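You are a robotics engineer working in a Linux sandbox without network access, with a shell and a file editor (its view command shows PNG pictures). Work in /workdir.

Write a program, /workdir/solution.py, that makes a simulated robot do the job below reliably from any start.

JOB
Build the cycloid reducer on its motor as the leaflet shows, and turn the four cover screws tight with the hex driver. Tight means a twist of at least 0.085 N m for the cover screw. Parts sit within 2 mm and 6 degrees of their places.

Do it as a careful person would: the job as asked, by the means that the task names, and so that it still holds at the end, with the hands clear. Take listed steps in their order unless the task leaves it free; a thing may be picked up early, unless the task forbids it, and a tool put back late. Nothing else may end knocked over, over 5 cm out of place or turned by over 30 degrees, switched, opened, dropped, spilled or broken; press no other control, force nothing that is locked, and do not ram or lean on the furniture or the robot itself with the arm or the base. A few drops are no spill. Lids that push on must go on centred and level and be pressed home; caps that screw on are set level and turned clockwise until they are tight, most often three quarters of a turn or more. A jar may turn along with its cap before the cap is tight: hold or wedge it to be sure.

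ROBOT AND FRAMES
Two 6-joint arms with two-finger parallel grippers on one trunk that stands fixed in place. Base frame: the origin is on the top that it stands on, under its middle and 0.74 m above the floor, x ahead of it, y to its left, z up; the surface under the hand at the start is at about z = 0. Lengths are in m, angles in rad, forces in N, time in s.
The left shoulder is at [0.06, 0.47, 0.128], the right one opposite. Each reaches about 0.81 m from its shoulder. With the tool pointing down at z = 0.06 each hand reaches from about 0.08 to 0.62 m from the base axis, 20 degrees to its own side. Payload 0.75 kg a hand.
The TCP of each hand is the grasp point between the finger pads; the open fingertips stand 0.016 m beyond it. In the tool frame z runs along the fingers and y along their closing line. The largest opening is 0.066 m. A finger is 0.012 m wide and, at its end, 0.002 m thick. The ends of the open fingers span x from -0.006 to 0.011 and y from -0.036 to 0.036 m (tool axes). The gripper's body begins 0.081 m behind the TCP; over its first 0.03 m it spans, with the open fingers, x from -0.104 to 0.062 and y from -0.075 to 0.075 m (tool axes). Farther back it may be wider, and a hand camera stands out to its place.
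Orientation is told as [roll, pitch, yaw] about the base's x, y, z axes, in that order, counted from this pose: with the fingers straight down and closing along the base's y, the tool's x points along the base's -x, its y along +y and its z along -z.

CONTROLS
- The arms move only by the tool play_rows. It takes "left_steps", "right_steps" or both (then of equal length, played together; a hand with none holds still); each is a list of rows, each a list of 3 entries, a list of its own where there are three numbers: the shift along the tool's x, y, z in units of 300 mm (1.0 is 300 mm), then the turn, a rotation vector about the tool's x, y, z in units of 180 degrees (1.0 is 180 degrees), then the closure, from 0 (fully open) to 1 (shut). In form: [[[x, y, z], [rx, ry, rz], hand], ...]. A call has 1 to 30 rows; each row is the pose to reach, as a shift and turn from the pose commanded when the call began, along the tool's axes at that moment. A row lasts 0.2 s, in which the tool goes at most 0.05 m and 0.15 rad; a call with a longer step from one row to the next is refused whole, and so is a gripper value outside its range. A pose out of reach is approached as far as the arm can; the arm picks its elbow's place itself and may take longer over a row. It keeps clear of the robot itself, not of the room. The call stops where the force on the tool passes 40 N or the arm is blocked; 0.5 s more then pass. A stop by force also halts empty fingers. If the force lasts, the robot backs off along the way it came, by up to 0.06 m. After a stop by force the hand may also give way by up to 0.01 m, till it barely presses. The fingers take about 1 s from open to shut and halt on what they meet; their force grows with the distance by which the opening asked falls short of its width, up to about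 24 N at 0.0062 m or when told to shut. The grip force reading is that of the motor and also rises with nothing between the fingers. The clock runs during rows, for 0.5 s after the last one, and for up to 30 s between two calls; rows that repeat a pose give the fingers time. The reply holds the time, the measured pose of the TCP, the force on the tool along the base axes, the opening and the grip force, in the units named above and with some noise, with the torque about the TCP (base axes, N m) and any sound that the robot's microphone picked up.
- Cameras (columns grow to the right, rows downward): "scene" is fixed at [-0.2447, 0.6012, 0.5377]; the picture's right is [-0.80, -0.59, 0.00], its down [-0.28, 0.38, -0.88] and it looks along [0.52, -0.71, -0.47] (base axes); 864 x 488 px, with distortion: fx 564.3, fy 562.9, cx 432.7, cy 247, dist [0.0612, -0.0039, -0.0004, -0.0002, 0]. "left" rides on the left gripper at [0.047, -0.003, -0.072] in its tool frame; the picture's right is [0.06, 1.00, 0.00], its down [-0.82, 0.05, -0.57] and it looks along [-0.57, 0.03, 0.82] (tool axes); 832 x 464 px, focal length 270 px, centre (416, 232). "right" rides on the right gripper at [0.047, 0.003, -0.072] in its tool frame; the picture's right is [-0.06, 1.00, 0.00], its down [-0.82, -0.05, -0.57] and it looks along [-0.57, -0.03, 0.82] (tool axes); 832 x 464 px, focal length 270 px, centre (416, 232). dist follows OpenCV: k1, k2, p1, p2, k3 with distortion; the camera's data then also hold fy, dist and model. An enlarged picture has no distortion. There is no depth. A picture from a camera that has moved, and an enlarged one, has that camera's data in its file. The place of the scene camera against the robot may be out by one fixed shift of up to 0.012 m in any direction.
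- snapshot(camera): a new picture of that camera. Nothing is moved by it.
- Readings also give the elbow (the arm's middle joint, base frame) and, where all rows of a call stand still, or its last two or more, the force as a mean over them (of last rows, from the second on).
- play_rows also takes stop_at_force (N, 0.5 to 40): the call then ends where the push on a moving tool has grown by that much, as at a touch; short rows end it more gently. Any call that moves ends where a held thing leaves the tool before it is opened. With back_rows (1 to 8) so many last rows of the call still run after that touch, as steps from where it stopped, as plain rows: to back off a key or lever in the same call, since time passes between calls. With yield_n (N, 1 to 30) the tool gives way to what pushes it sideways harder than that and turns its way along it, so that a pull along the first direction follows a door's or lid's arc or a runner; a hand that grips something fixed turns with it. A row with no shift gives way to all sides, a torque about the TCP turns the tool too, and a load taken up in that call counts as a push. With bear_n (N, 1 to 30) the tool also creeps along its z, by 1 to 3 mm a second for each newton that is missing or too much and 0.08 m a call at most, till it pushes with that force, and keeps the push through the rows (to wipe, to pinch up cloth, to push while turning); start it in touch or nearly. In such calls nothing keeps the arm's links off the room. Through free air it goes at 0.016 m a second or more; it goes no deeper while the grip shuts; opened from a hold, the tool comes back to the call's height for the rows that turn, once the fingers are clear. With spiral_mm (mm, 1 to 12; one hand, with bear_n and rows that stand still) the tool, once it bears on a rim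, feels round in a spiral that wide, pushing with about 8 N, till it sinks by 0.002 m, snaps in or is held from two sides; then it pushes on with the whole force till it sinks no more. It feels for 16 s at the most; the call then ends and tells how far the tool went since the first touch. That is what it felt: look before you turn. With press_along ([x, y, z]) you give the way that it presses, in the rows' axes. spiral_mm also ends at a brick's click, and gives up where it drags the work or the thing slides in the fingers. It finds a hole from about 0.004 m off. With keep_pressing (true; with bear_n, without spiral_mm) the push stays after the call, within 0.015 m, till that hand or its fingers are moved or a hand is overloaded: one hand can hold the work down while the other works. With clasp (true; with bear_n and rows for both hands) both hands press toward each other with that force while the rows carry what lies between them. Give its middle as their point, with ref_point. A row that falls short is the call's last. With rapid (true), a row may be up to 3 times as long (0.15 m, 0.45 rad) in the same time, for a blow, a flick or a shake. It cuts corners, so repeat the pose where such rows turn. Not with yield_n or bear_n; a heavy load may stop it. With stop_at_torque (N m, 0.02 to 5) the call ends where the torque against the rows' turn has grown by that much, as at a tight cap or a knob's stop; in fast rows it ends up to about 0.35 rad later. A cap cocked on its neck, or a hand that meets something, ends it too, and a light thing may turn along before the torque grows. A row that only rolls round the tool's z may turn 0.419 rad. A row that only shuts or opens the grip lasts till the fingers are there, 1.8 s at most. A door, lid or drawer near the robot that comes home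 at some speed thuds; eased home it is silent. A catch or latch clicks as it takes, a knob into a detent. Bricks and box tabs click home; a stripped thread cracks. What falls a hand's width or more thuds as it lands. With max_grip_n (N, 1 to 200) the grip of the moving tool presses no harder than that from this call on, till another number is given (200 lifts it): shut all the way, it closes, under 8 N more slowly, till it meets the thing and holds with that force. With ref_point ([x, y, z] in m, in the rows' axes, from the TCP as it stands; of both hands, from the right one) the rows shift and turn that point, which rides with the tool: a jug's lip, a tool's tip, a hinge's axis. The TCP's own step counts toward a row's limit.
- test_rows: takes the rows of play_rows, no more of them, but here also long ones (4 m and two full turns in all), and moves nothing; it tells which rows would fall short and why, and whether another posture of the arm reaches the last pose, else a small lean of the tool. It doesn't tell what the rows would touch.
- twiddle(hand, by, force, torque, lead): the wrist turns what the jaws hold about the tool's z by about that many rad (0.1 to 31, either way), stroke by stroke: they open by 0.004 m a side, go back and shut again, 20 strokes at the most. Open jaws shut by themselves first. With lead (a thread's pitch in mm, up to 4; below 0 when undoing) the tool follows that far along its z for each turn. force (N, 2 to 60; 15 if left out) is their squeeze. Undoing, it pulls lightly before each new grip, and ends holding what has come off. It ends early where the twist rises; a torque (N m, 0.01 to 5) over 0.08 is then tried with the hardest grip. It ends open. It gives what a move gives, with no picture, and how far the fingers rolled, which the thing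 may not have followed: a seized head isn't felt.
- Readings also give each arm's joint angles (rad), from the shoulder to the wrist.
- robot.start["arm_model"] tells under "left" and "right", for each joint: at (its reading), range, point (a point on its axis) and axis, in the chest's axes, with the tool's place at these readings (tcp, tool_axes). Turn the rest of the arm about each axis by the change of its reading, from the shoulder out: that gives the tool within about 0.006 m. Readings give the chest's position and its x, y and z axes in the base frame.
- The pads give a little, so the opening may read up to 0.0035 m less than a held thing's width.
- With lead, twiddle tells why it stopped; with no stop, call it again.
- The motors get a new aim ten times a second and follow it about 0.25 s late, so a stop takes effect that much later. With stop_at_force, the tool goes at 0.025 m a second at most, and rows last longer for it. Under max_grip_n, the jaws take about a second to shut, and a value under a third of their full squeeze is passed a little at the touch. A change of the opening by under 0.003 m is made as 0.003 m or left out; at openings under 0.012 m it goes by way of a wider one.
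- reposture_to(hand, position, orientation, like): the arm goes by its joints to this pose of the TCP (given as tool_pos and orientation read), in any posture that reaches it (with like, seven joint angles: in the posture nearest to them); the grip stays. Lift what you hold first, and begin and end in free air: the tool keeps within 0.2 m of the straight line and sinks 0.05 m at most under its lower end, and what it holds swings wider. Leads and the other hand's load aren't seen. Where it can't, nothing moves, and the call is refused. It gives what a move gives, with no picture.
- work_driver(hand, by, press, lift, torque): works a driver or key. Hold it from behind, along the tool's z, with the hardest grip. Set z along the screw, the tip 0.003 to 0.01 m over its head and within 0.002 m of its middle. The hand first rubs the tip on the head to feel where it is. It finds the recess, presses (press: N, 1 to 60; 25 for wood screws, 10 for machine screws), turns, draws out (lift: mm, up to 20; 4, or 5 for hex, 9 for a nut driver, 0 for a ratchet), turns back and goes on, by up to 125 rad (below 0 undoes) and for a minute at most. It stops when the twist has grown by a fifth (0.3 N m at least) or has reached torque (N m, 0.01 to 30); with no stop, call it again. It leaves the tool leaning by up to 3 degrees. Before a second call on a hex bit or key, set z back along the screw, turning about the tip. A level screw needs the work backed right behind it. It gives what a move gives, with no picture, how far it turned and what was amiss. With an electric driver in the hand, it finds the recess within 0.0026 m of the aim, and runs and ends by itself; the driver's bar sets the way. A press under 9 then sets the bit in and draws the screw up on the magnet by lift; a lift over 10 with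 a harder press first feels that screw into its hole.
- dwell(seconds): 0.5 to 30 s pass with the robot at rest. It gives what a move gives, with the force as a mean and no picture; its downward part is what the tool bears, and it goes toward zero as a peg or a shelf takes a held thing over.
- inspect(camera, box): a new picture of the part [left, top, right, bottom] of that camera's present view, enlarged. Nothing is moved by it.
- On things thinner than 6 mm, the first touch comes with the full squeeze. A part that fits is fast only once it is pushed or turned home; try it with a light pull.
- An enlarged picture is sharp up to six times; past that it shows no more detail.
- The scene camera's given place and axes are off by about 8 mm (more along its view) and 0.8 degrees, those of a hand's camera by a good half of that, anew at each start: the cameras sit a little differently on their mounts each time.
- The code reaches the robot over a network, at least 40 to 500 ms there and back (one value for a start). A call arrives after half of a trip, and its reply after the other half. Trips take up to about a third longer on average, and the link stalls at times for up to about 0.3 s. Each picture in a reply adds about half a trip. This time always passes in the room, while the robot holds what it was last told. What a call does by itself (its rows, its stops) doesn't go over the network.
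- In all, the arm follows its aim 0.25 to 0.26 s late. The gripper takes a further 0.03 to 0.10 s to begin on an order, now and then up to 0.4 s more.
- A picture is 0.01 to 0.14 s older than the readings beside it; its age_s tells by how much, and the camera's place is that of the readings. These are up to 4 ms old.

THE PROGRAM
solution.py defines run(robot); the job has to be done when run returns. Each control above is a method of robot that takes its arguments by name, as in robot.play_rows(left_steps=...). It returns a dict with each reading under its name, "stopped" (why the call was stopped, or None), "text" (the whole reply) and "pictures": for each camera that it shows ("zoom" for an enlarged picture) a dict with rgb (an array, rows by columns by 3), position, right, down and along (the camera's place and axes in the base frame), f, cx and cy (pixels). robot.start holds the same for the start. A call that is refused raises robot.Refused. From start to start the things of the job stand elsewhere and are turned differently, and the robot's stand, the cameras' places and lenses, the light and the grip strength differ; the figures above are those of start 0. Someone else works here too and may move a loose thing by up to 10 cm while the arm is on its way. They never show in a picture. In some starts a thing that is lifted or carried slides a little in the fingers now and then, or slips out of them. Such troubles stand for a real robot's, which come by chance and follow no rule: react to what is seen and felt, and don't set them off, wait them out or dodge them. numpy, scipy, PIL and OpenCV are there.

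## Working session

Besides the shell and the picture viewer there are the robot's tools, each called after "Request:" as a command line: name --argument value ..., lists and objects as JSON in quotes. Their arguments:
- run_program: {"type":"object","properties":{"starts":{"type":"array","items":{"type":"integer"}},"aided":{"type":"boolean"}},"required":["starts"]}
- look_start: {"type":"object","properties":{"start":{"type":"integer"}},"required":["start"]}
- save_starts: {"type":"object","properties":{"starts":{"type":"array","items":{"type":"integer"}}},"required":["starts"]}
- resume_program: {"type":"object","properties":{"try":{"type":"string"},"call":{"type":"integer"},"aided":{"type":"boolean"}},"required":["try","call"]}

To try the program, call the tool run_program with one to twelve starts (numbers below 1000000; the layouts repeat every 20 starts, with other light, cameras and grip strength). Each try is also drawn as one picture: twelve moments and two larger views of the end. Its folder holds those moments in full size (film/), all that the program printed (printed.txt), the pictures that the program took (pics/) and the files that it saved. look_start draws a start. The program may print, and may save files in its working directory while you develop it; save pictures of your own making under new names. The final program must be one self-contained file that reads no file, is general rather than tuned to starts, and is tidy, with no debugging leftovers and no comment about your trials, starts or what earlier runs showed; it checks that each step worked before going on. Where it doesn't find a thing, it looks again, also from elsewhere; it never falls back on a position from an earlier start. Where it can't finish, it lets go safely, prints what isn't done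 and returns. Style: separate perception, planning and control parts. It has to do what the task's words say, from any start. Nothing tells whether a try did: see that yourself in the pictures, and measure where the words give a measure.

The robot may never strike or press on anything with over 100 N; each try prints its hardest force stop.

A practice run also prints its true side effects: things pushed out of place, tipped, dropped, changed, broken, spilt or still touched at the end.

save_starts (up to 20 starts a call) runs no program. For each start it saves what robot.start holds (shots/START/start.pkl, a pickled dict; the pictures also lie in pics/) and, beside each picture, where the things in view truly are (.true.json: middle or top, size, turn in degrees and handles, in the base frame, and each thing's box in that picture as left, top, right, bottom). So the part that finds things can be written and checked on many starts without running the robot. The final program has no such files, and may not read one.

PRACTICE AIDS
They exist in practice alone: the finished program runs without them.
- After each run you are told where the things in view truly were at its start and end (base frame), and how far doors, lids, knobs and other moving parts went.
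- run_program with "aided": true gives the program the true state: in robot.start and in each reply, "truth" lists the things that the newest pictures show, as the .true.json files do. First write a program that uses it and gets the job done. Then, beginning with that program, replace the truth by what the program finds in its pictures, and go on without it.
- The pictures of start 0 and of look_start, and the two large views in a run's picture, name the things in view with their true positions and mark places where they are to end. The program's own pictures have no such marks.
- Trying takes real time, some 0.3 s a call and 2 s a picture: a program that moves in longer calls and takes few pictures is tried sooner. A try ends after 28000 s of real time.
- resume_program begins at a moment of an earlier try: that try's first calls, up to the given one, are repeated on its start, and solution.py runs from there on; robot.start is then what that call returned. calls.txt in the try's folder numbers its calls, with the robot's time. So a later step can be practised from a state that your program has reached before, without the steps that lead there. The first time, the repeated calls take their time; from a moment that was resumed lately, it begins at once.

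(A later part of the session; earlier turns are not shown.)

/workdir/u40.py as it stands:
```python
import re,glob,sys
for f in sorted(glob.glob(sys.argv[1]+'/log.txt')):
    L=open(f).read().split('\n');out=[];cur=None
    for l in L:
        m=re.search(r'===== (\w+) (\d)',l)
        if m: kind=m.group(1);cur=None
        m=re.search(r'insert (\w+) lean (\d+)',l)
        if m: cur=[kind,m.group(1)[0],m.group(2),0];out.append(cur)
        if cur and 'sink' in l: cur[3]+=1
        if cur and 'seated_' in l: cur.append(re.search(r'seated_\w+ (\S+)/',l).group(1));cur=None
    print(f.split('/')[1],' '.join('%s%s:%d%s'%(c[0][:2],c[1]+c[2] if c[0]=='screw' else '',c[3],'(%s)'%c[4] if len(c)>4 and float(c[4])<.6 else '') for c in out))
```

```bash
cd /workdir && for s in 128 137; do grep -n -A32 '===== bearing' runs/063_start$s/log.txt | cut -c1-170 | head -34; done; grep -n -A30 '===== bearing' runs/063_start123/log.txt | cut -c1-170 | sed -n 8,30p
```

```text
174:[445 812s] fit ===== bearing 0
175-[448 817s]  077_fallen_bearing 0.75/442 [-1.2  2.5 -0.5 -0.  -0.1 -0. ] true-err [ 4.2  0.6 -0.5] tilt 0 0.1s
176-[448 817s]  take right bearing at [   1. -171.    6.] lean 0 cost 0.0
177-[451 823s]   078_resting_bearing 0.72/442 [-0.3 -0.2 -0.6  0.1 -0.3 -0. ] true-err [ 3.9  0.3 -0.6] tilt 0 0.1s
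178-[454 828s]   sink -> [-0.2  0.9  0.9 -0.3 -0.1 -0. ] trim [-0.1 -0.  -0.5]
179-[459 835s]   lower -> [-0.6  0.4 -0.4  0.2 -0.   0.1] F[-1.0, 0.6, -0.7]
180-[461 839s]  take -> w 40.8
181-[462 842s]  insert right lean 0
182-[463 842s]   079_held_bearing 0.83/388 [ 1.3 -0.4  0.7  0.2 -0.2  0. ] true-err [ 5.6 -4.2 -1.1] tilt 0 0.1s
183-[464 842s]   080_assembly 0.54/1798 [-0.3  0.3 -0.2  0.3  0.1  0.1]  0.2s
184-[467 847s]   sink -> [-1.  -0.2 -2.8 -0.1  0.2 -0.2] trim [-1.  -0.4  1. ]
185-[470 852s]   lower -> [-1.1  0.2 26.8  0.5 -0.3 -0.3] F[1.3, 4.5, 13.2]
186-[471 856s]  circle -> [-1.5 -0.3 26.8  0.1 -0.1  0.2] F[4.3, 10.5, 7.5] (0.002, 6)
187-[479 870s]  push -> [-3.  -0.3 -2.4 -0.2  0.2  0.5] F[2.5, 5.1, 31.0]
188-[483 874s]  081_seated_bearing 0.22/442 [-0.1  0.5 24.  -0.6 -0.1  0. ] true-err [ 9.7 -3.9 -1.1] tilt 22 0.2s
189-[483 874s] TROUBLE Trouble('the bearing is not on its seat')
190-[513 918s] find_parts -> {'bearing': 1, 'cover': 1, 'screw': 4}
191:[513 918s] fit ===== bearing 0
192-[513 918s] TROUBLE Trouble('no clear view of [0.27, -0.03]')
193-[538 954s] find_parts -> {'bearing': 1, 'cover': 1, 'screw': 4}
194:[538 954s] fit ===== bearing 0
195-[538 954s] TROUBLE Trouble('no clear view of [0.27, -0.03]')
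196-[563 990s] find_parts -> {'bearing': 1, 'cover': 1, 'screw': 4}
197:[563 990s] fit ===== bearing 0
198-[563 990s] TROUBLE Trouble('no clear view of [0.27, -0.03]')
199-[588 1026s] find_parts -> {'bearing': 1, 'cover': 1, 'screw': 4}
200:[588 1026s] fit ===== bearing 0
201-[588 1026s] TROUBLE Trouble('no clear view of [0.27, -0.03]')
202-[613 1063s] find_parts -> {'bearing': 1, 'cover': 1, 'screw': 4}
203:[613 1063s] fit ===== bearing 0
204-[613 1063s] TROUBLE Trouble('no clear view of [0.27, -0.03]')
205-[638 1099s] find_parts -> {'bearing': 1, 'cover': 1, 'screw': 4}
206:[638 1099s] fit ===== bearing 0
207-[638 1099s] TROUBLE Trouble('no clear view of [0.27, -0.03]')
271:[640 1134s] fit ===== bearing 0
272-[644 1144s]  118_fallen_bearing 0.80/442 [ 0.9  0.5 -1.4 -0.   0.1  0. ] true-err [19.8  0.1 -1.4] tilt 0 0.1s
273-[644 1144s]  take right bearing at [ 356. -109.    6.] lean 0 cost 0.0
274-[647 1151s]   119_resting_bearing 0.74/442 [-0.5 -0.8 -1.7  0.2 -0.2  0. ] true-err [19.3 -0.7 -1.7] tilt 0 0.1s
275-[650 1156s]   sink -> [ 0.  -0.5  0.7  0.2 -0.   0.2] trim [ 0.2 -0.7 -0.6]
276-[655 1162s]   lower -> [ 0.6 -1.3 -0.2  0.  -0.  -0.1] F[3.0, 2.6, -1.0]
277-[657 1166s]  take -> w 41.3
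278-[658 1169s]  insert right lean 0
279-[659 1169s]   120_held_bearing 0.74/388 [-2.  -1.1  0.5 -0.1 -0.1  0. ] true-err [20.1 -0.4 -1. ] tilt 0 0.1s
280-[660 1169s]   121_assembly 0.53/1983 [ 0.  -0.  -0.3  0.2  0.1  0. ]  0.2s
281-[663 1174s]   sink -> [-0.9 -1.4 -2.8 -0.3  0.2 -0. ] trim [-0.8  0.  -0.4]
282-[666 1178s]   lower -> [-1.1  0.1 26.8  0.4 -0.1  0.1] F[2.1, 6.7, 8.9]
283-[667 1183s]  circle -> [-1.   0.3 26.7  0.  -0.   0. ] F[1.3, 5.5, 7.3] (0.002, 6)
284-[677 1198s]  push -> [-2.8 -1.7 -2.2 -0.8  0.2  0.5] F[-3.8, -8.1, 32.1]
285-[681 1202s]  122_seated_bearing 0.29/407 [-0.4  0.2 23.   0.5 -0.5 -0. ] true-err [18.6  0.8 -3.3] tilt 8 0.2s
286-[681 1202s] TROUBLE Trouble('the bearing is not on its seat')
287-[710 1245s] find_parts -> {'bearing': 1, 'cover': 1, 'screw': 4}
288:[710 1245s] fit ===== bearing 0
289-[710 1245s] TROUBLE Trouble('no clear view of [0.29, 0.02]')
290-[735 1280s] find_parts -> {'bearing': 1, 'cover': 1, 'screw': 4}
291:[735 1280s] fit ===== bearing 0
292-[735 1280s] TROUBLE Trouble('no clear view of [0.29, 0.02]')
293-[760 1316s] find_parts -> {'bearing': 1, 'cover': 1, 'screw': 4}
294:[760 1316s] fit ===== bearing 0
295-[760 1316s] TROUBLE Trouble('no clear view of [0.29, 0.02]')
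296-[785 1352s] find_parts -> {'bearing': 1, 'cover': 1, 'screw': 4}
297:[785 1352s] fit ===== bearing 0
298-[785 1352s] TROUBLE Trouble('no clear view of [0.29, 0.02]')
299-[810 1388s] find_parts -> {'bearing': 1, 'cover': 1, 'screw': 4}
300:[810 1388s] fit ===== bearing 0
301-[810 1388s] TROUBLE Trouble('no clear view of [0.29, 0.02]')
302-[835 1422s] find_parts -> {'bearing': 1, 'cover': 1, 'screw': 4}
303:[835 1422s] fit ===== bearing 0
304-[835 1422s] TROUBLE Trouble('no clear view of [0.29, 0.02]')
268-[643 1172s]  insert right lean 12
269-[644 1172s]   112_held_bearing 0.76/372 [-0.6 -0.3  0.3 -0.3 -0.1  0.1] true-err [-2.7 -1.  -0.6] tilt 0 0.1s
270-[645 1172s]   113_assembly 0.66/1718 [-0.3  0.1  0.2  0.2  0.   0.1]  0.2s
271-[648 1177s]   sink -> [ 1.1 -0.2  0.2  0.1 -0.1 -0.4] trim [-0.7  0.5  0.3]
272-[651 1181s]   lower -> [ 0.1  0.7 26.5  0.3 -0.4 -0. ] F[2.8, 8.1, 11.0]
273-[652 1186s]  circle -> [-0.9  0.2 26.6  0.1 -0.1 -0. ] F[4.1, 8.8, 7.7] (0.002, 6)
274-[662 1202s]  push -> [-1.8  0.9 -3.  -0.3  0.1  0.1] F[5.2, 12.7, 35.2]
275-[666 1206s]  114_seated_bearing 0.66/422 [ 0.1 -0.6 -0.8  0.3 -0.8 -0. ] true-err [-2.5 -0.4 -0.7] tilt 0 0.2s
276-[666 1206s] fit ===== cover 0
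277-[670 1216s]  115_fallen_cover 0.99/553 [-1.   0.4 -0.6  0.   0.1 -1.2] true-err [-5.1 -1.5 -0.6] yaw -0.2 tilt 0 0.1s
278-[670 1216s]  take right cover at [ 305. -339.   10.] lean 12 cost 0.2
279-[673 1221s]   116_resting_cover 0.97/491 [-0.3  0.6 -0.8 -0.1  0.  -0.1] true-err [-5.4 -1.  -0.7] yaw -0.3 tilt 0 0.1s
280-[676 1226s]   sink -> [0.1 0.9 0.4 0.2 0.1 0.1] trim [-0.1 -0.3 -0.3]
281-[681 1233s]   lower -> [-0.9 -1.  -0.7 -0.1  0.  -0.1] F[0.8, -0.3, 2.9]
282-[683 1237s]  take -> w 50.9
283-[684 1242s]  insert right lean 12
284-[685 1242s]   117_held_cover 0.83/413 [0.1 0.1 0.6 0.  0.1 0.5] true-err [-2.1 -0.9 -0.2] yaw -0.5 tilt 0 0.1s
285-[686 1242s]   118_assembly 0.63/1393 [ 0.1 -0.1  0.3  0.1  0.  -0. ]  0.2s
286-[689 1246s]   sink -> [ 0.   0.6 -0.   0.   0.  -0.1] trim [ 0.8 -0.3  2.9]
287-[697 1258s]   lower -> [ 0.7  0.   7.3  0.3 -0.4  0.1] F[1.8, 2.3, 2.2]
288-[698 1263s]   circle -> [-0.2 -0.1  3.5 -0.1  0.   0.2] F[6.6, 12.7, 2.1] (0.0025, 5)
289-[700 1266s]   lower -> [ 0.2  0.9  1.2  0.2 -0.2 -0.4] F[3.5, 7.3, 1.8]
290-[704 1270s]  119_seated_cover 0.91/496 [-0.  -0.2 -0.2 -0.1  0.1  0.5] true-err [-2.3 -1.2  0.2] yaw 0.3 tilt 0 0.0s
```

```bash
cd /workdir && for r in runs/04[24]_* runs/063_*; do awk -v r=$r '/===== bearing/{f=1} /===== cover/{f=0} f&&/insert|held_bearing|circle|push|seated_bearing|press_home/{print r, $0}' $r/log.txt | cut -c6-150 | sed 's/\[[0-9]* [0-9]*s\]//; s/true-err.*tilt/tilt/' | head -8; done 2>/dev/null | head -110
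```

```text
042_start0   094_held_bearing 0.80/391 [ 0.1 -0.1  0.4 -0.3 -0.3 -0. ] tilt 0 0.0s
042_start0   insert right lean 1
042_start0    095_held_bearing 0.76/390 [-0.  -0.   0.1 -0.  -0.1 -0.1] tilt 1 0.0s
042_start0    097_held_bearing 0.77/389 [ 0.  -0.   0.1 -0.3  0.1 -0.1] tilt 1 0.0s
042_start0    099_held_bearing 0.77/389 [-0.   0.   0.  -0.2  0.1 -0.1] tilt 1 0.0s
042_start0    101_held_bearing 0.77/388 [ 0.  -0.   0.  -0.1 -0.  -0.1] tilt 0 0.1s
042_start0    103_held_bearing 0.78/388 [-0.   0.  -0.   0.   0.1 -0.1] tilt 1 0.0s
042_start0    105_held_bearing 0.78/388 [-0.   0.  -0.1  0.1 -0.1 -0.1] tilt 0 0.1s
042_start1   098_held_bearing 0.80/375 [-0.4  0.1  0.7 -0.1  0.9  0. ] tilt 0 0.0s
042_start1   insert right lean 11
042_start1    099_held_bearing 0.77/375 [ 0.1 -0.   0.1  0.  -0.5  0. ] tilt 1 0.0s
042_start1   101_seated_bearing 0.81/422 [ 0.1 -0.2 25.9 -0.4  0.3  0. ] tilt 2 0.1s
042_start1   press_home 
042_start1    102_seated_bearing 0.88/442 [ 0.4  0.  25.6 -1.8  0.5  0. ] tilt 2 0.0s
042_start1   press_home -> left
042_start1   103_seated_bearing 0.69/442 [ 0.3 -0.4 -1.1 -0.  -0.   0. ] tilt 0 0.1s
042_start3   109_held_bearing 0.78/372 [ 0.3 -0.2  0.7  0.2  1.   0. ] tilt 0 0.0s
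042_start3   insert right lean 11
042_start3    110_held_bearing 0.77/372 [ 0.1 -0.1  0.  -0.7 -0.2  0. ] tilt 1 0.1s
042_start3    112_held_bearing 0.82/372 [ 0.1 -0.2  0.2 -3.2 -0.7 -0.1] tilt 4 0.0s
042_start3   114_seated_bearing 0.49/422 [-0.2  1.  25.  -1.7 -0.4 -0. ] tilt 7 0.1s
042_start3   press_home 
042_start3    115_seated_bearing 0.25/442 [-0.7  0.5 23.4  1.8  0.3  0. ] tilt 7 0.0s
042_start3   press_home -> left
042_start5   095_held_bearing 0.81/383 [ 0.4 -0.6  0.1 -0.  -0.1 -0.3] tilt 0 0.0s
042_start5   insert right lean 12
042_start5    096_held_bearing 0.82/381 [-0.  -0.   0.  -0.1  0.1 -0. ] tilt 0 0.0s
042_start5    098_held_bearing 0.80/382 [-0.  -0.   0.  -0.4 -0.1 -0. ] tilt 0 0.0s
042_start5    100_held_bearing 0.78/381 [ 0.  -0.   0.  -0.7 -0.2  0. ] tilt 1 0.0s
042_start5    102_held_bearing 0.78/380 [ 0.  -0.   0.  -0.6 -0.2  0. ] tilt 0 0.0s
042_start5    104_held_bearing 0.80/380 [ 0.  -0.   0.  -0.3 -0.1  0. ] tilt 0 0.0s
042_start5    106_held_bearing 0.76/380 [ 0.  -0.1  0.  -0.7 -0.2  0. ] tilt 1 0.1s
044_start16   insert right lean 24
044_start16    079_held_bearing 0.70/370 [ 0.1  0.1  0.9  0.2 -0.1  0. ] tilt 0 0.0s
044_start16    080_held_bearing 0.70/370 [ 0.1  0.   0.9  0.2 -0.1  0. ] tilt 0 0.1s
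044_start16   circle -> [ 0.1 -0.8 22.  -0.2 -0.  -0.1] F[2.9, 4.9, 4.1] (0.002, 6)
044_start16   push -> [ 0.1 -1.1 -2.3 -0.1 -0.   0.3] F[-0.1, -3.6, 30.9]
044_start16   082_seated_bearing 0.54/442 [ 0.  -0.3 -0.6  0.3 -0.2  0. ] tilt 0 0.1s
044_start2   insert right lean 0
044_start2    073_held_bearing 0.80/386 [-0.1  0.   0.5  0.1 -0.   0. ] tilt 0 0.0s
044_start2   circle -> [-0.4  0.2 26.8  0.  -0.   0.1] F[-4.6, -6.5, -0.1] (0.002, 6)
044_start2   push -> [-2.   0.  -3.4 -0.2  0.1  0.2] F[-2.2, -1.3, 28.6]
044_start2   075_seated_bearing 0.84/442 [-0.1 -0.4 17.6  0.5  0.1 -0. ] tilt 1 0.1s
044_start2   press_home 
044_start2    076_seated_bearing 0.82/442 [-0.1 -0.6 16.9  0.5  0.1 -0. ] tilt 1 0.0s
044_start2    push -> [ 0.1  0.4 -0.3 -0.  -0.4  0.3] F[4.8, 6.3, 4.8]
044_start4   insert right lean 0
044_start4    095_held_bearing 0.77/384 [ 0.1 -0.3  0.4  0.3 -0.2 -0. ] tilt 0 0.0s
044_start4   circle -> [ 1.   0.  26.4  0.1 -0.1 -0.1] F[1.8, 4.1, 4.3] (0.002, 6)
044_start4   push -> [ 1.4 -1.5 -3.  -0.3 -0.  -0.3] F[1.5, 3.1, 30.1]
044_start4   097_seated_bearing 0.57/442 [-0.1 -0.8 -1.   0.   0.3 -0. ] tilt 0 0.1s
044_start7   insert right lean 12
044_start7    078_held_bearing 0.70/374 [-0.2 -0.4  0.5  0.3 -0.3  0.1] tilt 0 0.0s
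044_start7   circle -> [-0.1 -0.3 24.5 -0.   0.1  0.3] F[0.6, 0.3, 3.9] (0.002, 6)
044_start7   push -> [-0.3 -0.4 -2.5 -0.   0.2  0.1] F[2.8, 7.3, 33.1]
044_start7   080_seated_bearing 0.51/442 [ 0.2 -0.7 -0.5 -0.   0.1  0. ] tilt 0 0.1s
063_start120   insert right lean 0
063_start120    078_held_bearing 0.67/382 [ 0.2 -0.9  0.4  0.1 -0.1 -0.1] tilt 0 0.1s
063_start120    079_held_bearing 0.68/382 [ 0.2 -0.9  0.4  0.1 -0.1 -0.1] tilt 0 0.1s
063_start120   circle -> [ 0.   0.1 26.5 -0.1  0.  -0.3] F[5.2, 7.1, 10.8] (0.002, 6)
063_start120   push -> [ 0.1 -0.6 -1.4 -0.3  0.1 -0.5] F[2.9, 5.8, 34.9]
063_start120   081_seated_bearing 0.49/442 [-0.6 -0.2 -0.  -0.2 -0.5 -0. ] tilt 0 0.2s
063_start123   insert right lean 12
063_start123    112_held_bearing 0.76/372 [-0.6 -0.3  0.3 -0.3 -0.1  0.1] tilt 0 0.1s
063_start123   circle -> [-0.9  0.2 26.6  0.1 -0.1 -0. ] F[4.1, 8.8, 7.7] (0.002, 6)
063_start123   push -> [-1.8  0.9 -3.  -0.3  0.1  0.1] F[5.2, 12.7, 35.2]
063_start123   114_seated_bearing 0.66/422 [ 0.1 -0.6 -0.8  0.3 -0.8 -0. ] tilt 0 0.2s
063_start125   insert right lean 12
063_start125    072_held_bearing 0.76/385 [ 0.2 -1.1  0.3 -0.3  0.1  0.2] tilt 0 0.1s
063_start125   circle -> [ 0.6 -0.3 26.2  0.1  0.1 -0.2] F[1.5, 1.8, 2.6] (0.002, 6)
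063_start125   push -> [ 0.8 -1.1 -4.3 -0.1  0.5 -0.9] F[0.5, 0.8, 29.9]
063_start125   074_seated_bearing 0.45/442 [-0.5 -0.3 -0.8  0.  -0.1  0. ] tilt 0 0.2s
063_start126   insert right lean 0
063_start126    103_held_bearing 0.80/388 [-0.2  0.1  0.2  0.  -0.5  0. ] tilt 0 0.1s
063_start126   circle -> [-0.  -0.3 26.3 -0.3  0.  -0.3] F[3.0, 4.6, 5.8] (0.002, 6)
063_start126   push -> [-0.8 -1.8 -3.  -0.7  0.2  0.3] F[-1.9, -2.6, 30.2]
063_start126   105_seated_bearing 0.85/417 [ 0.4 -0.2 26.3  0.7  2.2  0. ] tilt 3 0.2s
063_start126   press_home 
063_start126    106_seated_bearing 0.86/442 [ 0.6 -0.2 25.9  0.4  2.5  0. ] tilt 3 0.0s
063_start126    push -> [-0.   0.9 -0.2 -0.1  0.   0.2] F[3.6, 6.2, 4.3]
063_start128   insert right lean 0
063_start128    079_held_bearing 0.83/388 [ 1.3 -0.4  0.7  0.2 -0.2  0. ] tilt 0 0.1s
063_start128   circle -> [-1.5 -0.3 26.8  0.1 -0.1  0.2] F[4.3, 10.5, 7.5] (0.002, 6)
063_start128   push -> [-3.  -0.3 -2.4 -0.2  0.2  0.5] F[2.5, 5.1, 31.0]
063_start128   081_seated_bearing 0.22/442 [-0.1  0.5 24.  -0.6 -0.1  0. ] tilt 22 0.2s
063_start129   insert right lean 0
063_start129    072_held_bearing 0.75/382 [-0.1 -1.1  0.6  0.  -0.2  0. ] tilt 0 0.1s
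063_start129   circle -> [ 0.2 -0.9 23.4  0.  -0.2 -0. ] F[-1.0, -2.6, -0.2] (0.002, 6)
063_start129   push -> [ 0.7 -3.7 -1.  -0.3  0.  -0.5] F[2.4, 1.9, 38.3]
063_start129   074_seated_bearing 0.77/442 [-0.3  0.3 19.8 -3.   0.4 -0. ] tilt 4 0.2s
063_start129   press_home 
063_start129    075_seated_bearing 0.79/440 [-0.5  0.3 19.4 -2.9  0.3 -0. ] tilt 4 0.0s
063_start129    push -> [ 0.3 -0.6  0.3  0.1 -0.2 -0.1] F[6.0, 7.1, 5.1]
063_start136   insert right lean 24
063_start136    077_held_bearing 0.74/376 [ 0.5  0.6  0.1  0.5 -0.1 -0. ] tilt 0 0.1s
063_start136   circle -> [ 0.7  0.6 26.8  0.2  0.1 -0.2] F[0.6, 2.8, 3.8] (0.002, 6)
063_start136   push -> [ 1.4 -0.2 -2.2  0.4  0.2 -0.1] F[-2.7, -5.9, 26.5]
063_start136   079_seated_bearing 0.57/442 [ 0.3 -0.3 -0.5  0.2 -0.2  0. ] tilt 0 0.2s
063_start137   insert right lean 0
063_start137    120_held_bearing 0.74/388 [-2.  -1.1  0.5 -0.1 -0.1  0. ] tilt 0 0.1s
063_start137   circle -> [-1.   0.3 26.7  0.  -0.   0. ] F[1.3, 5.5, 7.3] (0.002, 6)
063_start137   push -> [-2.8 -1.7 -2.2 -0.8  0.2  0.5] F[-3.8, -8.1, 32.1]
063_start137   122_seated_bearing 0.29/407 [-0.4  0.2 23.   0.5 -0.5 -0. ] tilt 8 0.2s
063_start138   insert left lean 12
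063_start138    089_held_bearing 0.76/377 [ 0.3 -0.5  1.  -0.4 -0.6  0.2] tilt 0 0.0s
063_start138   circle -> [-0.4 -0.9 23.4 -0.4 -0.1 -0.2] F[7.2, -11.7, 11.0] (0.002, 6)
063_start138   push -> [-1.4 -0.  -1.7  0.2 -0.1 -0.3] F[3.0, -6.6, 34.0]
063_start138   091_seated_bearing 0.45/442 [-0.2  0.1  1.2 -0.3  0.3 -0. ] tilt 0 0.2s
063_start138   press_home 
063_start138    092_seated_bearing 0.65/442 [ 0.2  0.6  0.7 -0.1 -0.   0. ] tilt 0 0.0s
```

```bash
cd /workdir && python3 u40.py 'runs/063*' | cut -c1-200; awk '/===== roller/{n++} n>=1&&n<=7' runs/063_start126/log.txt | sed '/===== cam/q' | grep -v 'fallen\|resting\|take' | cut -c1-140 | sed 's/\[[0-9]* [0-9]*s\]//' | head -90
```

```text
063_start120 ro:1 ro:1 ro:1 ro:1 ro:1 ro:1 ro:2 ca:1 di:1 fl:1(0.55) be:1(0.49) co:1 scr42:1 scr41:1 scr42:1 scr41:10
063_start121 
063_start123 ro:1 ro:1 ro:2 ro:3 ro:1 ro:1 ro:1 ca:3 di:7 fl:1 be:1 co:1 scl41:4(0.38) scr41:3 scr42:3 scl41:11 scr42:1 scr41:1
063_start125 ro:1 ro:1 ro:1 ro:1 ro:1 ro:1 ro:1 ca:1 di:1 fl:1 be:1(0.45) co:1 scl41:5 scl49:5 scr41:4(0.43) scl42:5
063_start126 ro:1 ro:1 ro:1 ro:4 ro:6 ro:6 ro:1 ca:1 di:1 fl:1(0.59) be:1 co:1 scl41:11 scr41:1 scr42:1(0.30)
063_start128 ro:1 ro:1 ro:1 ro:1 ro:1 ro:1 ro:1 ca:1 di:2 fl:1 be:1(0.22)
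063_start129 ro:1 ro:1 ro:1 ro:1 ro:1 ro:1 ro:1 ca:1 di:1 fl:1(0.59) be:1 co:1 scl41:4 scr49:6 scr42:3 scl42:2(0.14)
063_start130 
063_start135 
063_start136 ro:1 ro:1 ro:1 ro:1 ro:2 ro:1 ro:1 ca:1 di:1 fl:1 be:1(0.57) co:1 scr42:6(0.37) scl42:3(0.22)
063_start137 ro:4 ro:4 ro:2 ro:1 ro:1 ro:4 ro:1 ca:2 di:5 fl:1 be:1(0.29)
063_start138 ro:1 ro:2 ro:1 ro:1 ro:1 ro:4 ro:1 ca:1 di:1 fl:1(0.59) be:1(0.45) co:1 scr41:1 scr42:3 scr41:2 scl41:9
 fit ===== roller 0
   sink -> [ 0.6 -0.3  0.3 -0.1 -0.  -0.3] trim [-0.5 -0.7  0.3]
   lower -> [ 0.2 -0.3 -0.1  0.3 -0.4 -0.1] F[1.1, 1.4, 3.7]
  insert right lean 0
   024_held_roller 0.93/185 [-0.5  0.8  2.4  0.6 -0.2  0. ] true-err [-0.3 -2.9 -0. ] tilt 0 0.1s
   025_assembly 0.83/576 [-0.2 -0.  -0.2 -0.1  0.   0. ]  0.1s
   sink -> [ 0.2 -0.1  0.   0.2 -0.  -0.1] trim [ 0.  -0.6  0.5]
   lower -> [-1.   0.2 18.5  0.   0.1  0.1] F[0.7, 2.1, 13.7]
   circle -> [-1.2 -0.2 12.3 -0.8  0.7 -0. ] F[5.9, 9.9, 1.9] (0.0025, 5)
   lower -> [-1.2 -0.6  0.9  0.   0.1 -0. ] F[2.2, 4.2, 3.6]
  026_seated_roller 0.87/297 [ 0.1  0.  -0.2  0.2 -0.1  0. ] true-err [-0.4 -3.2 -0.3] tilt 0 0.1s
 fit ===== roller 1
   sink -> [ 0.7 -1.2  1.5 -0.3 -0.  -0.1] trim [0.1 0.5 0.7]
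   lower -> [ 0.5  0.3  0.4  0.3 -0.  -0.1] F[1.1, 2.3, 3.6]
  insert right lean 0
   029_held_roller 0.93/180 [ 0.3 -0.6  0.9  0.1  0.  -0. ] true-err [-0.4 -3.7  0.3] tilt 0 0.1s
   030_assembly 0.91/690 [-0.3  0.1 -0.   0.1  0.1  0. ]  0.1s
   sink -> [-0.5  0.2 -1.4 -0.1 -0.2  0.3] trim [-0.  -0.9 -0.5]
   lower -> [ 0.6 -0.8 -0.   0.   0.1 -0.2] F[1.7, 0.2, 7.9]
  031_seated_roller 0.92/296 [-0.3 -0.2  0.3 -0.1  0.   0. ] true-err [-0.3 -3.   0.2] tilt 0 0.1s
 fit ===== roller 2
   sink -> [ 0.4  0.  -0.2 -0.1 -0.2 -0.1] trim [-0.3 -0.1  0.9]
   lower -> [-0.5  1.   0.2  0.2  0.1  0.1] F[-0.4, 0.6, 3.3]
  insert left lean 12
   034_held_roller 0.93/185 [-0.2  0.7  0.1 -0.1 -0.2 -0.1] true-err [ 0.5 -3.8 -0.7] tilt 0 0.1s
   035_assembly 0.74/798 [ 0.3 -0.3 -0.2 -0.1 -0.1  0. ]  0.1s
   sink -> [-0.7 -0.2 -2.1  0.   0.1  0.3] trim [-0.4  0.1 -0.7]
   lower -> [ 0.1  0.5 19.  -0.4 -0.4  0.3] F[1.4, -1.6, 9.1]
   circle -> [0.1 1.6 8.2 0.8 0.4 0.3] F[10.4, -14.6, 3.3] (0.0025, 5)
   lower -> [0.  1.6 0.3 0.2 0.  0.2] F[-6.9, 9.7, -3.2]
  036_seated_roller 0.79/298 [ 0.  -0.2 -0.3  0.1  0.1 -0. ] true-err [ 0.2 -4.2 -0.5] tilt 0 0.1s
 fit ===== roller 3
   sink -> [-0.2  0.  -0.5  0.2  0.3  0. ] trim [ 0.1 -0.5  1. ]
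   lower -> [-0.3 -0.4  0.9 -0.2 -0.1  0.1] F[0.6, -0.4, 3.6]
  insert left lean 0
   039_held_roller 0.91/185 [ 1.9 -0.5  0.4 -0.1 -0.  -0. ] true-err [-0.3 -3.5  0.1] tilt 0 0.1s
   040_assembly 0.68/1268 [-0.6 -0.  -0.5  0.1 -0.5 -0. ]  0.1s
   sink -> [-0.5 -0.8  0.3  0.1 -0.2 -0. ] trim [-0.3 -0.2  0.7]
   lower -> [-0.1 -1.3 21.  -0.5 -0.5  0. ] F[4.7, -7.8, 12.3]
   circle -> [ 0.1 -0.  20.9 -0.2 -0.1 -0.1] F[7.5, -12.8, 7.7] (0.0025, 5)
   circle -> [-0.4  0.1 20.4  0.  -0.1  0.1] F[6.1, -8.5, 12.3] (0.003, 8)
   041_held_roller 0.96/186 [ 0.1 -0.1  0.7 -0.6 -2.7  0.3] true-err [-0.6 -3.9  0.1] tilt 3 0.1s
   042_assembly 0.68/1300 [-0.5  0.1 -0.5  0.1 -0.5 -0. ]  0.1s
   sink -> [ 0.  -0.3  1.4 -0.1  0.1 -0.1] trim [-0.7 -0.5  0.9]
   lower -> [ 0.5 -0.1 20.7 -0.5 -0.5  0.3] F[4.1, -7.8, 11.1]
   circle -> [ 0.  -1.1 20.7 -0.2 -0.2  0.1] F[7.5, -12.2, 8.0] (0.0025, 5)
   circle -> [-1.  -0.8 20.5 -0.3 -0.1 -0. ] F[-0.7, 3.7, 5.1] (0.003, 8)
   043_held_roller 0.95/183 [ 0.1 -0.   0.4 -0.6 -1.6 -0. ] true-err [-0.1 -3.3 -0.5] tilt 2 0.1s
   044_assembly 0.66/1305 [-0.3  0.2 -0.4  0.2 -0.4 -0. ]  0.1s
   sink -> [ 0.   0.2 -2.1 -0.1  0.  -0.1] trim [-0.3  0.4 -1.1]
   lower -> [ 0.1 -0.1 20.6 -0.2 -0.1 -0. ] F[5.5, -8.9, 10.8]
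   circle -> [-0.4  0.6 20.7  0.1  0.1  0.2] F[5.0, -6.3, 6.2] (0.0025, 5)
   circle -> [ 0.1 -0.4 20.7 -0.2  0.1  0.2] F[7.2, -10.8, 12.9] (0.003, 8)
   045_held_roller 0.94/183 [ 0.  -0.   0.1  0.1 -0.  -0. ] true-err [-0.6 -3.5 -0.4] tilt 0 0.1s
   046_assembly 0.67/1315 [-0.2  0.1 -0.3  0.2 -0.4 -0. ]  0.1s
   sink -> [ 0.3  0.1 -2.3 -0.1  0.  -0. ] trim [-0.7 -0.1  1. ]
   lower -> [ 2.   1.   3.  -0.2 -0.4  0.1] F[0.6, -1.1, 1.6]
   circle -> [ 2.   1.4 -0.4  0.3 -0.1 -0.1] F[5.8, -7.7, 2.1] (0.0025, 5)
   lower -> [ 2.2  0.9 -0.5  0.2 -0.1 -0.1] F[6.9, -10.9, 6.0]
  047_seated_roller 0.90/298 [-0.6 -0.2 -0.5  0.   0.1  0. ] true-err [-0.6 -3.8 -0.5] tilt 0 0.0s
 fit ===== roller 4
   sink -> [-0.7 -0.6 -0.3  0.1 -0.2 -0.2] trim [-0.6  0.2  0.2]
   lower -> [-1.1  0.5 -1.4  0.1  0.5  0.2] F[-2.9, -0.2, 2.4]
  insert left lean 0
   050_held_roller 0.91/184 [ 2.8 -0.8 -0.2  0.  -0.   0.4] true-err [-0.4 -3.2  0.1] tilt 0 0.1s
   051_assembly 0.63/868 [-0.5  0.1 -0.2  0.2 -0.3  0.1]  0.1s
   sink -> [-0.2 -0.1 -0.4  0.  -0.1  0. ] trim [-1.   0.1  0.5]
   lower -> [ 0.5 -0.6 20.5 -0.6 -0.4 -0. ] F[-1.9, 4.0, 7.5]
   circle -> [ 0.1 -1.4 20.6 -0.1 -0.1 -0.1] F[5.7, -10.8, 8.9] (0.0025, 5)
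   circle -> [-0.3 -0.1 20.4  0.  -0.  -0.2] F[2.8, -4.9, 11.5] (0.003, 8)
   052_held_roller 0.94/186 [-0.  -0.   0.3  0.2 -0.5  0.5] true-err [-0.4 -2.6 -0. ] tilt 1 0.1s
   053_assembly 0.57/883 [-0.4  0.3 -0.5  0.2 -0.3  0.1]  0.1s
   sink -> [ 1.8 -1.5  0.8 -0.1 -0.2 -0. ] trim [-0.4  0.3  1. ]
   lower -> [ 1.2 -0.1 20.7 -0.5 -0.2  0. ] F[-1.1, 1.8, 7.7]
   circle -> [ 0.7  0.2 20.7 -0.4 -0.2 -0.1] F[1.5, -3.5, 3.7] (0.0025, 5)
   circle -> [ 0.8 -0.7 20.8 -0.   0.2  0.2] F[4.7, -7.6, 11.6] (0.003, 8)
   054_held_roller 0.94/186 [-0.   0.   0.2  0.  -0.3  0. ] true-err [-0.7 -3.7 -0.4] tilt 0 0.1s
   055_assembly 0.58/883 [-0.7 -0.1 -0.4  0.1 -0.2  0.2]  0.1s
   sink -> [0.7 0.1 0.8 0.1 0.2 0.1] trim [-1.3 -0.1 -0.2]
   lower -> [ 1.1 -0.9 20.6 -0.5 -0.5  0.1] F[3.5, -4.4, 13.4]
   circle -> [ 0.6 -0.1 20.4 -0.2 -0.1 -0.3] F[1.0, -1.2, 3.7] (0.0025, 5)
   circle -> [ 0.5 -0.4 20.3 -0.2 -0.1 -0. ] F[4.9, -9.4, 12.8] (0.003, 8)
   056_held_roller 0.93/183 [-0.1  0.   0.4  0.1 -0.2  0.5] true-err [-0.8 -3.3 -0.9] tilt 0 0.1s
   057_assembly 0.61/886 [-0.6  0.2 -0.5  0.3 -0.3  0.1]  0.1s
   sink -> [ 0.9  0.2 -0.8  0.1  0.  -0. ] trim [-1.6  0.7 -0.1]
   lower -> [ 0.6  0.1 20.6 -0.7 -0.2  0.1] F[0.2, -0.1, 10.9]
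   circle -> [ 0.1  0.6 20.6 -0.4 -0.  -0. ] F[1.7, -1.6, 3.9] (0.0025, 5)
   circle -> [-1.2  1.1 19.1  0.1  0.3 -0.2] F[5.4, -9.2, 12.0] (0.003, 8)
   058_held_roller 0.95/183 [-0.3  0.1  1.2 -2.6 -9.   0. ] true-err [-0.5 -3.2 -0.8] tilt 9 0.0s
   059_assembly 0.56/874 [-0.6  0.2 -0.4  0.2 -0.3  0.1]  0.1s
```

```bash
cd /workdir && awk '/===== screw 3/{f=1} /tighten/{f=0} f' runs/063_start120/log.txt | grep -v 'fallen\|resting\|assembly\|sink' | cut -c1-130 | sed 's/\[[0-9]* [0-9]*s\]//' | head -28;  awk '/===== screw 0/{f=1} /===== screw 2/{f=0} f' runs/063_start125/log.txt | grep -v 'fallen\|resting\|assembly\|sink' | cut -c1-130 | sed 's/\[[0-9]* [0-9]*s\]//' | head -40
```

```text
 fit ===== screw 3
  take right screw at [148. -58.   5.] lean 0 cost 0.0
   lower -> [-0.5 -0.1 -0.1 -0.1  0.  -0. ] F[0.1, -1.6, 0.0]
  take -> w 9.0
  set_down [ 90.6 -75.4   2.9]
   lower -> [ 0.8 -0.1 -0.4 -0.1  0.   0.3] F[0.4, 0.6, 9.7]
  take right screw at [100. -68.   5.] lean 40 cost 0.0
   lower -> [-0.  -0.9  0.2 -0.1  0.2  0.2] F[1.7, 0.7, 7.1]
  take -> w 8.6
  insert right lean 41
   106_held_screw 0.96/202 [ 0.6 -0.5 -0.8  0.3 -0.2  0. ] true-err [-3.3  1.7 -0.9] tilt 1 0.1s
   lower -> [-0.1 -0.5  8.8  0.1 -0.4 -0.1] F[-2.2, 2.7, 12.2]
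   108_held_screw 0.92/206 [-0.2  0.   0.1  0.   1.5  0.2] true-err [-2.8  1.  -0.8] tilt 1 0.1s
   lower -> [-0.1  0.5  8.7  0.3 -0.6  0.4] F[-2.1, 1.7, 12.5]
   110_held_screw 0.92/205 [-0.  -0.  -0.1 -0.2  0.4  0. ] true-err [-2.8  1.2 -1.2] tilt 0 0.1s
   lower -> [-0.5  1.1  8.2 -0.2 -0.6  0.3] F[-1.6, 4.7, 11.3]
   112_held_screw 0.93/206 [-0.1  0.   0.1 -0.   0.2  0. ] true-err [-2.8  1.  -0.4] tilt 0 0.1s
   lower -> [-0.8  0.6  8.1  0.1 -0.7  0.6] F[-1.6, 4.4, 12.0]
   114_held_screw 0.92/207 [-0.1  0.   0.   0.3  0.7  0. ] true-err [-3.   1.2 -1.1] tilt 1 0.1s
   lower -> [-0.2 -1.   8.7  0.1 -0.6 -0.3] F[-1.2, -0.8, 11.9]
   116_held_screw 0.92/209 [-0.   0.   0.1 -0.   0.1 -0. ] true-err [-2.4  1.1 -0.9] tilt 0 0.1s
   lower -> [-0.5  0.6  8.4 -0.  -0.4  0.2] F[-1.2, 3.3, 12.4]
   118_held_screw 0.92/209 [-0.1  0.   0.   0.2  0.5  0. ] true-err [-2.4  1.1 -1. ] tilt 0 0.1s
   lower -> [-0.1  0.2  8.3  0.2 -0.6 -0.1] F[-1.2, 4.2, 10.7]
   120_held_screw 0.93/209 [ 0.   0.  -0.   0.2 -0.1  0. ] true-err [-3.   1.6 -0.8] tilt 0 0.1s
   lower -> [-0.1  0.1  8.4  0.2 -0.5  0.2] F[-0.7, -2.4, 8.9]
   122_held_screw 0.93/209 [-0.   0.   0.   0.   0.1 -0. ] true-err [-2.3  1.1 -0.2] tilt 0 0.1s
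   lower -> [-0.2 -0.2  8.2  0.1 -0.4 -0. ] F[-1.6, -0.6, 8.8]
 fit ===== screw 0
  take left screw at [260.  58.   5.] lean 40 cost 0.0
   lower -> [ 0.7 -0.7  0.9 -0.3 -0.3  0.1] F[-1.0, 0.6, 6.1]
  take -> w 8.7
  insert left lean 41
   082_held_screw 0.95/203 [-0.5  0.4 -1.8 -0.5  2.4  0. ] true-err [ 4.6  3.3 -0.3] tilt 3 0.1s
   lower -> [ 1.4 -2.1  8.7 -0.6 -0.2  0.2] F[2.0, -2.5, 7.7]
   084_held_screw 0.96/204 [-0.   0.1 -0.   0.7  0.3  0. ] true-err [ 4.3  3.1 -0.1] tilt 1 0.1s
   lower -> [-0.5 -2.3 10.2 -0.8 -0.3 -0.3] F[1.9, -1.9, 6.6]
   086_held_screw 0.96/205 [ 0.   0.  -0.   0.2 -0.1  0. ] true-err [ 4.7  3.6 -0.4] tilt 1 0.1s
   lower -> [ 0.7 -2.5 10.1 -0.9 -0.4 -0.1] F[1.6, -1.5, 8.4]
   088_held_screw 0.94/209 [-0.1  0.2  0.1  1.5  0.5  0.1] true-err [ 4.7  3.2 -0.2] tilt 2 0.1s
   lower -> [ 1.6 -0.9 10.  -0.7 -0.4  0.4] F[2.2, -1.9, 8.0]
   090_held_screw 0.94/209 [-0.   0.1  0.   0.5  0.1  0. ] true-err [ 4.4  3.6 -0.5] tilt 1 0.1s
   lower -> [-0.1  0.5 -1.4 -0.   0.1  0.1] F[2.5, -2.4, 2.5]
  092_seated_screw 0.96/190 [ 0.2 -0.2 -0.7  0.5  0.2  0. ] true-err [ 4.4  3.2 -0.6] tilt 0 0.1s
 fit ===== screw 1
  take left screw at [161. -78.   5.] lean 32 cost 0.4
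   lower -> [ 0.2 -0.1  0.7 -0.3 -0.1 -0.1] F[0.1, 2.8, 10.5]
  take -> w 8.4
  insert left lean 49
   095_held_screw 0.77/227 [-0.4 -0.3 -2.5 -3.5 -0.1 -0. ] true-err [ 4.3  3.9 -0.9] tilt 5 0.1s
   lower -> [ 0.6  0.4  8.  -0.2 -0.5 -0. ] F[0.2, -2.4, 6.5]
   097_held_screw 0.82/229 [-0.1 -0.1 -0.  -0.7  0.9  0.1] true-err [ 4.2  3.9 -0.9] tilt 1 0.1s
   lower -> [ 0.5 -1.   7.8 -0.4 -0.5 -0.2] F[0.5, -2.3, 7.5]
   099_held_screw 0.77/229 [-0.1  0.   0.1  0.1  0.1  0.1] true-err [ 4.4  3.  -0.4] tilt 0 0.1s
   lower -> [ 1.2 -0.9  8.2 -0.2 -0.5  0.1] F[-0.5, -1.6, 7.7]
   101_held_screw 0.78/230 [ 0.1 -0.1 -0.2 -0.5 -0.1 -0. ] true-err [ 3.8  3.2 -0.5] tilt 0 0.1s
   lower -> [ 1.1 -1.1  8.  -0.  -0.7 -0.1] F[-0.5, 0.9, 7.9]
   103_held_screw 0.79/214 [ 1.  -0.2 -1.2 -0.3 -2.8 -0.2] true-err [ 5.   2.9 -1.9] tilt 2 0.1s
   lower -> [ 0.2  0.  -3.   0.1  0.  -0.1] F[1.6, -2.8, -1.5]
  105_seated_screw 0.98/191 [ 0.4 -0.  -0.7  0.2  1.1 -0. ] true-err [ 4.1  3.6 -0.6] tilt 0 0.0s
```

```bash
cd /workdir && for s in 123 125 126 129 136; do echo == $s; grep -v 'fallen\|resting\|assembly\|sink' runs/063_start$s/log.txt | grep -B7 'seated_screw 0.[0-4]' | cut -c1-130 | sed 's/\[[0-9]* [0-9]*s\]//' | head -17 ; done
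```

```text
== 123
   lower -> [ 2.4 -2.2  9.9 -0.6 -1.  -0.3] F[2.6, -6.3, 9.4]
   124_held_screw 0.91/182 [ 2.  -1.1 -3.5 -3.  -5.7 -0.1] true-err [ 0.4 -2.  -4.2] tilt 3 0.1s
   lower -> [ 0.6 -1.2  5.5 -0.3 -0.4 -0.3] F[1.4, -1.8, 7.7]
   126_held_screw 0.77/154 [ 1.  -0.5 -1.9 -1.1 -2.7 -0. ] true-err [ 1.1 -2.9 -7.3] tilt 15 0.1s
   lower -> [ 2.4 -0.6  2.7 -0.3 -0.7  0.1] F[1.2, -3.4, 7.8]
   128_held_screw 0.74/155 [ 0.3 -0.3 -2.4  0.1  0.1 -0. ] true-err [ 1.1 -3.6 -9.7] tilt 22 0.1s
   lower -> [ 0.8 -0.1  0.4 -0.2 -0.3  0.2] F[1.1, -1.6, -0.2]
  130_seated_screw 0.38/185 [-0.4 -0.6  1.9  0.4 -0.4 -0. ] true-err [-4.  -1.6 -1.1] tilt 81 0.0s
== 125
   112_held_screw 0.86/182 [ 1.6  0.8 -1.2  3.5 -6.9 -0. ] true-err [ 4.7  3.3 -4.3] tilt 2 0.1s
   lower -> [ 1.3  0.4  7.1  0.6 -0.7 -0. ] F[0.5, 2.5, 9.4]
   114_held_screw 0.83/156 [ 0.4  0.1 -0.7  0.1 -1.6 -0. ] true-err [ 5.4  3.1 -4.8] tilt 11 0.1s
   lower -> [ 1.9  1.4  5.9  0.6 -0.5  0. ] F[1.4, 1.4, 8.7]
   116_held_screw 0.69/154 [ 0.9  0.6 -3.9  0.9 -1.   0.1] true-err [ 6.9  4.8 -9.2] tilt 20 0.1s
   117_held_screw 0.76/153 [ 1.   0.7 -5.6  1.3 -1.2 -0. ] true-err [  7.    4.8 -10.9] tilt 20 0.1s
   lower -> [ 0.6  0.7 -0.1  0.2 -0.2  0.1] F[2.3, 7.4, 1.6]
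  119_seated_screw 0.43/157 [-0.   0.1 -2.  -0.  -0.3  0. ] true-err [ 2.5 -1.3 -5.7] tilt 81 0.0s
--
  134_seated_screw 0.95/189 [ 0.5 -0.1 -1.3  0.5  0.8  0. ] true-err [ 4.4  2.6 -0.8] tilt 0 0.1s
 tighten ===== 4 left
  take right driver at [ 341. -253.   68.] lean 35 cost 0.0
   lower -> [ 0.4  0.5  1.5 -0.  -0.2 -0.2] F[0.0, 0.1, 1.6]
  take -> w 25.8
  137_held_driver 0.63/652 [ 0.1 -0.8 -0.3  0.4  0.6  1.1]  0.1s
   138_held_driver 0.69/651 [ 0.1 -0.2  0.1  0.2  0.1 -0.3]  0.1s
   140_seated_screw 0.41/193 [ 0.2  0.2  2.6  0.   0.3 -0. ] true-err [ 3.8 -0.8 -6.7] tilt 81 0.1s
== 126
   lower -> [-0.5 -0.4 -0.5 -0.3 -0.   0.2] F[-0.7, -2.3, 9.2]
  take right screw at [110. -60.   5.] lean 40 cost 0.0
   lower -> [-0.3 -0.5  0.6  0.  -0.  -0.1] F[0.2, -2.8, 6.0]
  take -> w 8.9
  insert right lean 42
   146_held_screw 0.96/207 [-0.2 -0.3 -2.1 -0.9 -1.  -0. ] true-err [-0.1 -3.1  0.1] tilt 2 0.1s
   lower -> [ 1.7  0.3  2.2  0.2 -0.6 -0. ] F[0.2, -1.0, 7.2]
  148_seated_screw 0.30/189 [-0.3 -0.1 -2.6  0.2 -0.1 -0. ] true-err [ 1.6 -2.6 -5.5] tilt 14 0.0s
== 129
   lower -> [ 0.5 -1.4  0.8 -0.2 -0.   0.2] F[2.0, -2.7, 5.1]
  take -> w 9.0
  insert left lean 42
   129_held_screw 0.94/206 [-0.3 -0.4 -1.  -3.   2.  -0. ] true-err [-9.6  1.4 -0.9] tilt 5 0.1s
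   lower -> [-0.4 -1.   9.2 -0.4 -0.2 -0.3] F[-1.9, 8.0, 6.1]
   131_held_screw 0.95/206 [-0.   0.   0.   0.2  0.3  0.1] true-err [-10.2   1.5  -1.3] tilt 0 0.1s
   lower -> [ 2.1  0.  -2.7 -0.2 -0.2  0.3] F[1.2, -0.6, 4.5]
  133_seated_screw 0.14/190 [ 0.1  0.1  0.2  0.1 -0.   0. ] true-err [-8.5  1.9  0.6] tilt 18 0.0s
== 136
   093_held_screw 0.84/182 [ 0.1  0.  -0.  -0.1 -0.  -0. ] true-err [-14.3  -1.9  -3. ] tilt 11 0.1s
   lower -> [ 0.7  0.2  5.6  0.4 -0.4 -0.3] F[1.3, 4.4, 7.5]
   095_held_screw 0.87/158 [ 0.2  0.1 -0.2  0.2 -0.8  0.1] true-err [-14.  -2.  -2.] tilt 12 0.1s
   lower -> [ 1.5  0.1  5.3  0.5 -0.5 -0. ] F[-1.0, -3.1, 3.5]
   097_held_screw 0.70/182 [ 0.3  0.1 -1.9 -0.6  0.3 -0. ] true-err [-13.6  -1.8  -4.8] tilt 17 0.1s
   098_held_screw 0.79/183 [ 0.3  0.2 -2.8 -0.5  0.6 -0.1] true-err [-13.6  -1.8  -5.7] tilt 17 0.1s
   lower -> [ 1.3  0.3  2.3  0.3 -0.8 -0.2] F[1.3, 2.7, 8.1]
  100_seated_screw 0.37/185 [ 0.2  0.3  2.3 -0.2  0.1 -0. ] true-err [-19.1  -2.3   0.7] tilt 81 0.0s
--
   lower -> [-1.   0.   2.8 -0.4 -0.2  0.3] F[-6.5, 5.4, 13.3]
   107_held_screw 0.67/209 [ 1.9 -1.3 -0.9 -0.8  0.1  0. ] true-err [-16.5  -4.1  -0.5] tilt 1 0.1s
   108_held_screw 0.77/183 [ 5.1 -2.8 -5.8 -5.  -9.8 -0.7] true-err [-13.3  -5.6  -5.4] tilt 1 0.2s
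   lower -> [ 0.9 -2.5  3.5 -0.4 -0.7 -0.2] F[0.9, -2.8, 7.8]
   110_held_screw 0.76/183 [ 0.1 -0.2 -1.1 -0.4 -0.  -0. ] true-err [-14.1  -6.5  -7.8] tilt 14 0.1s
   lower -> [ 1.3 -0.8  1.9 -0.3 -0.6  0.1] F[-0.9, 1.8, 5.2]
  TEXT play_rows heard: thud
  112_seated_screw 0.22/186 [-0.1 -0.8  2.1  0.5 -0.1  0. ] true-err [-19.2  76.8  92.6] tilt 81 0.1s
```

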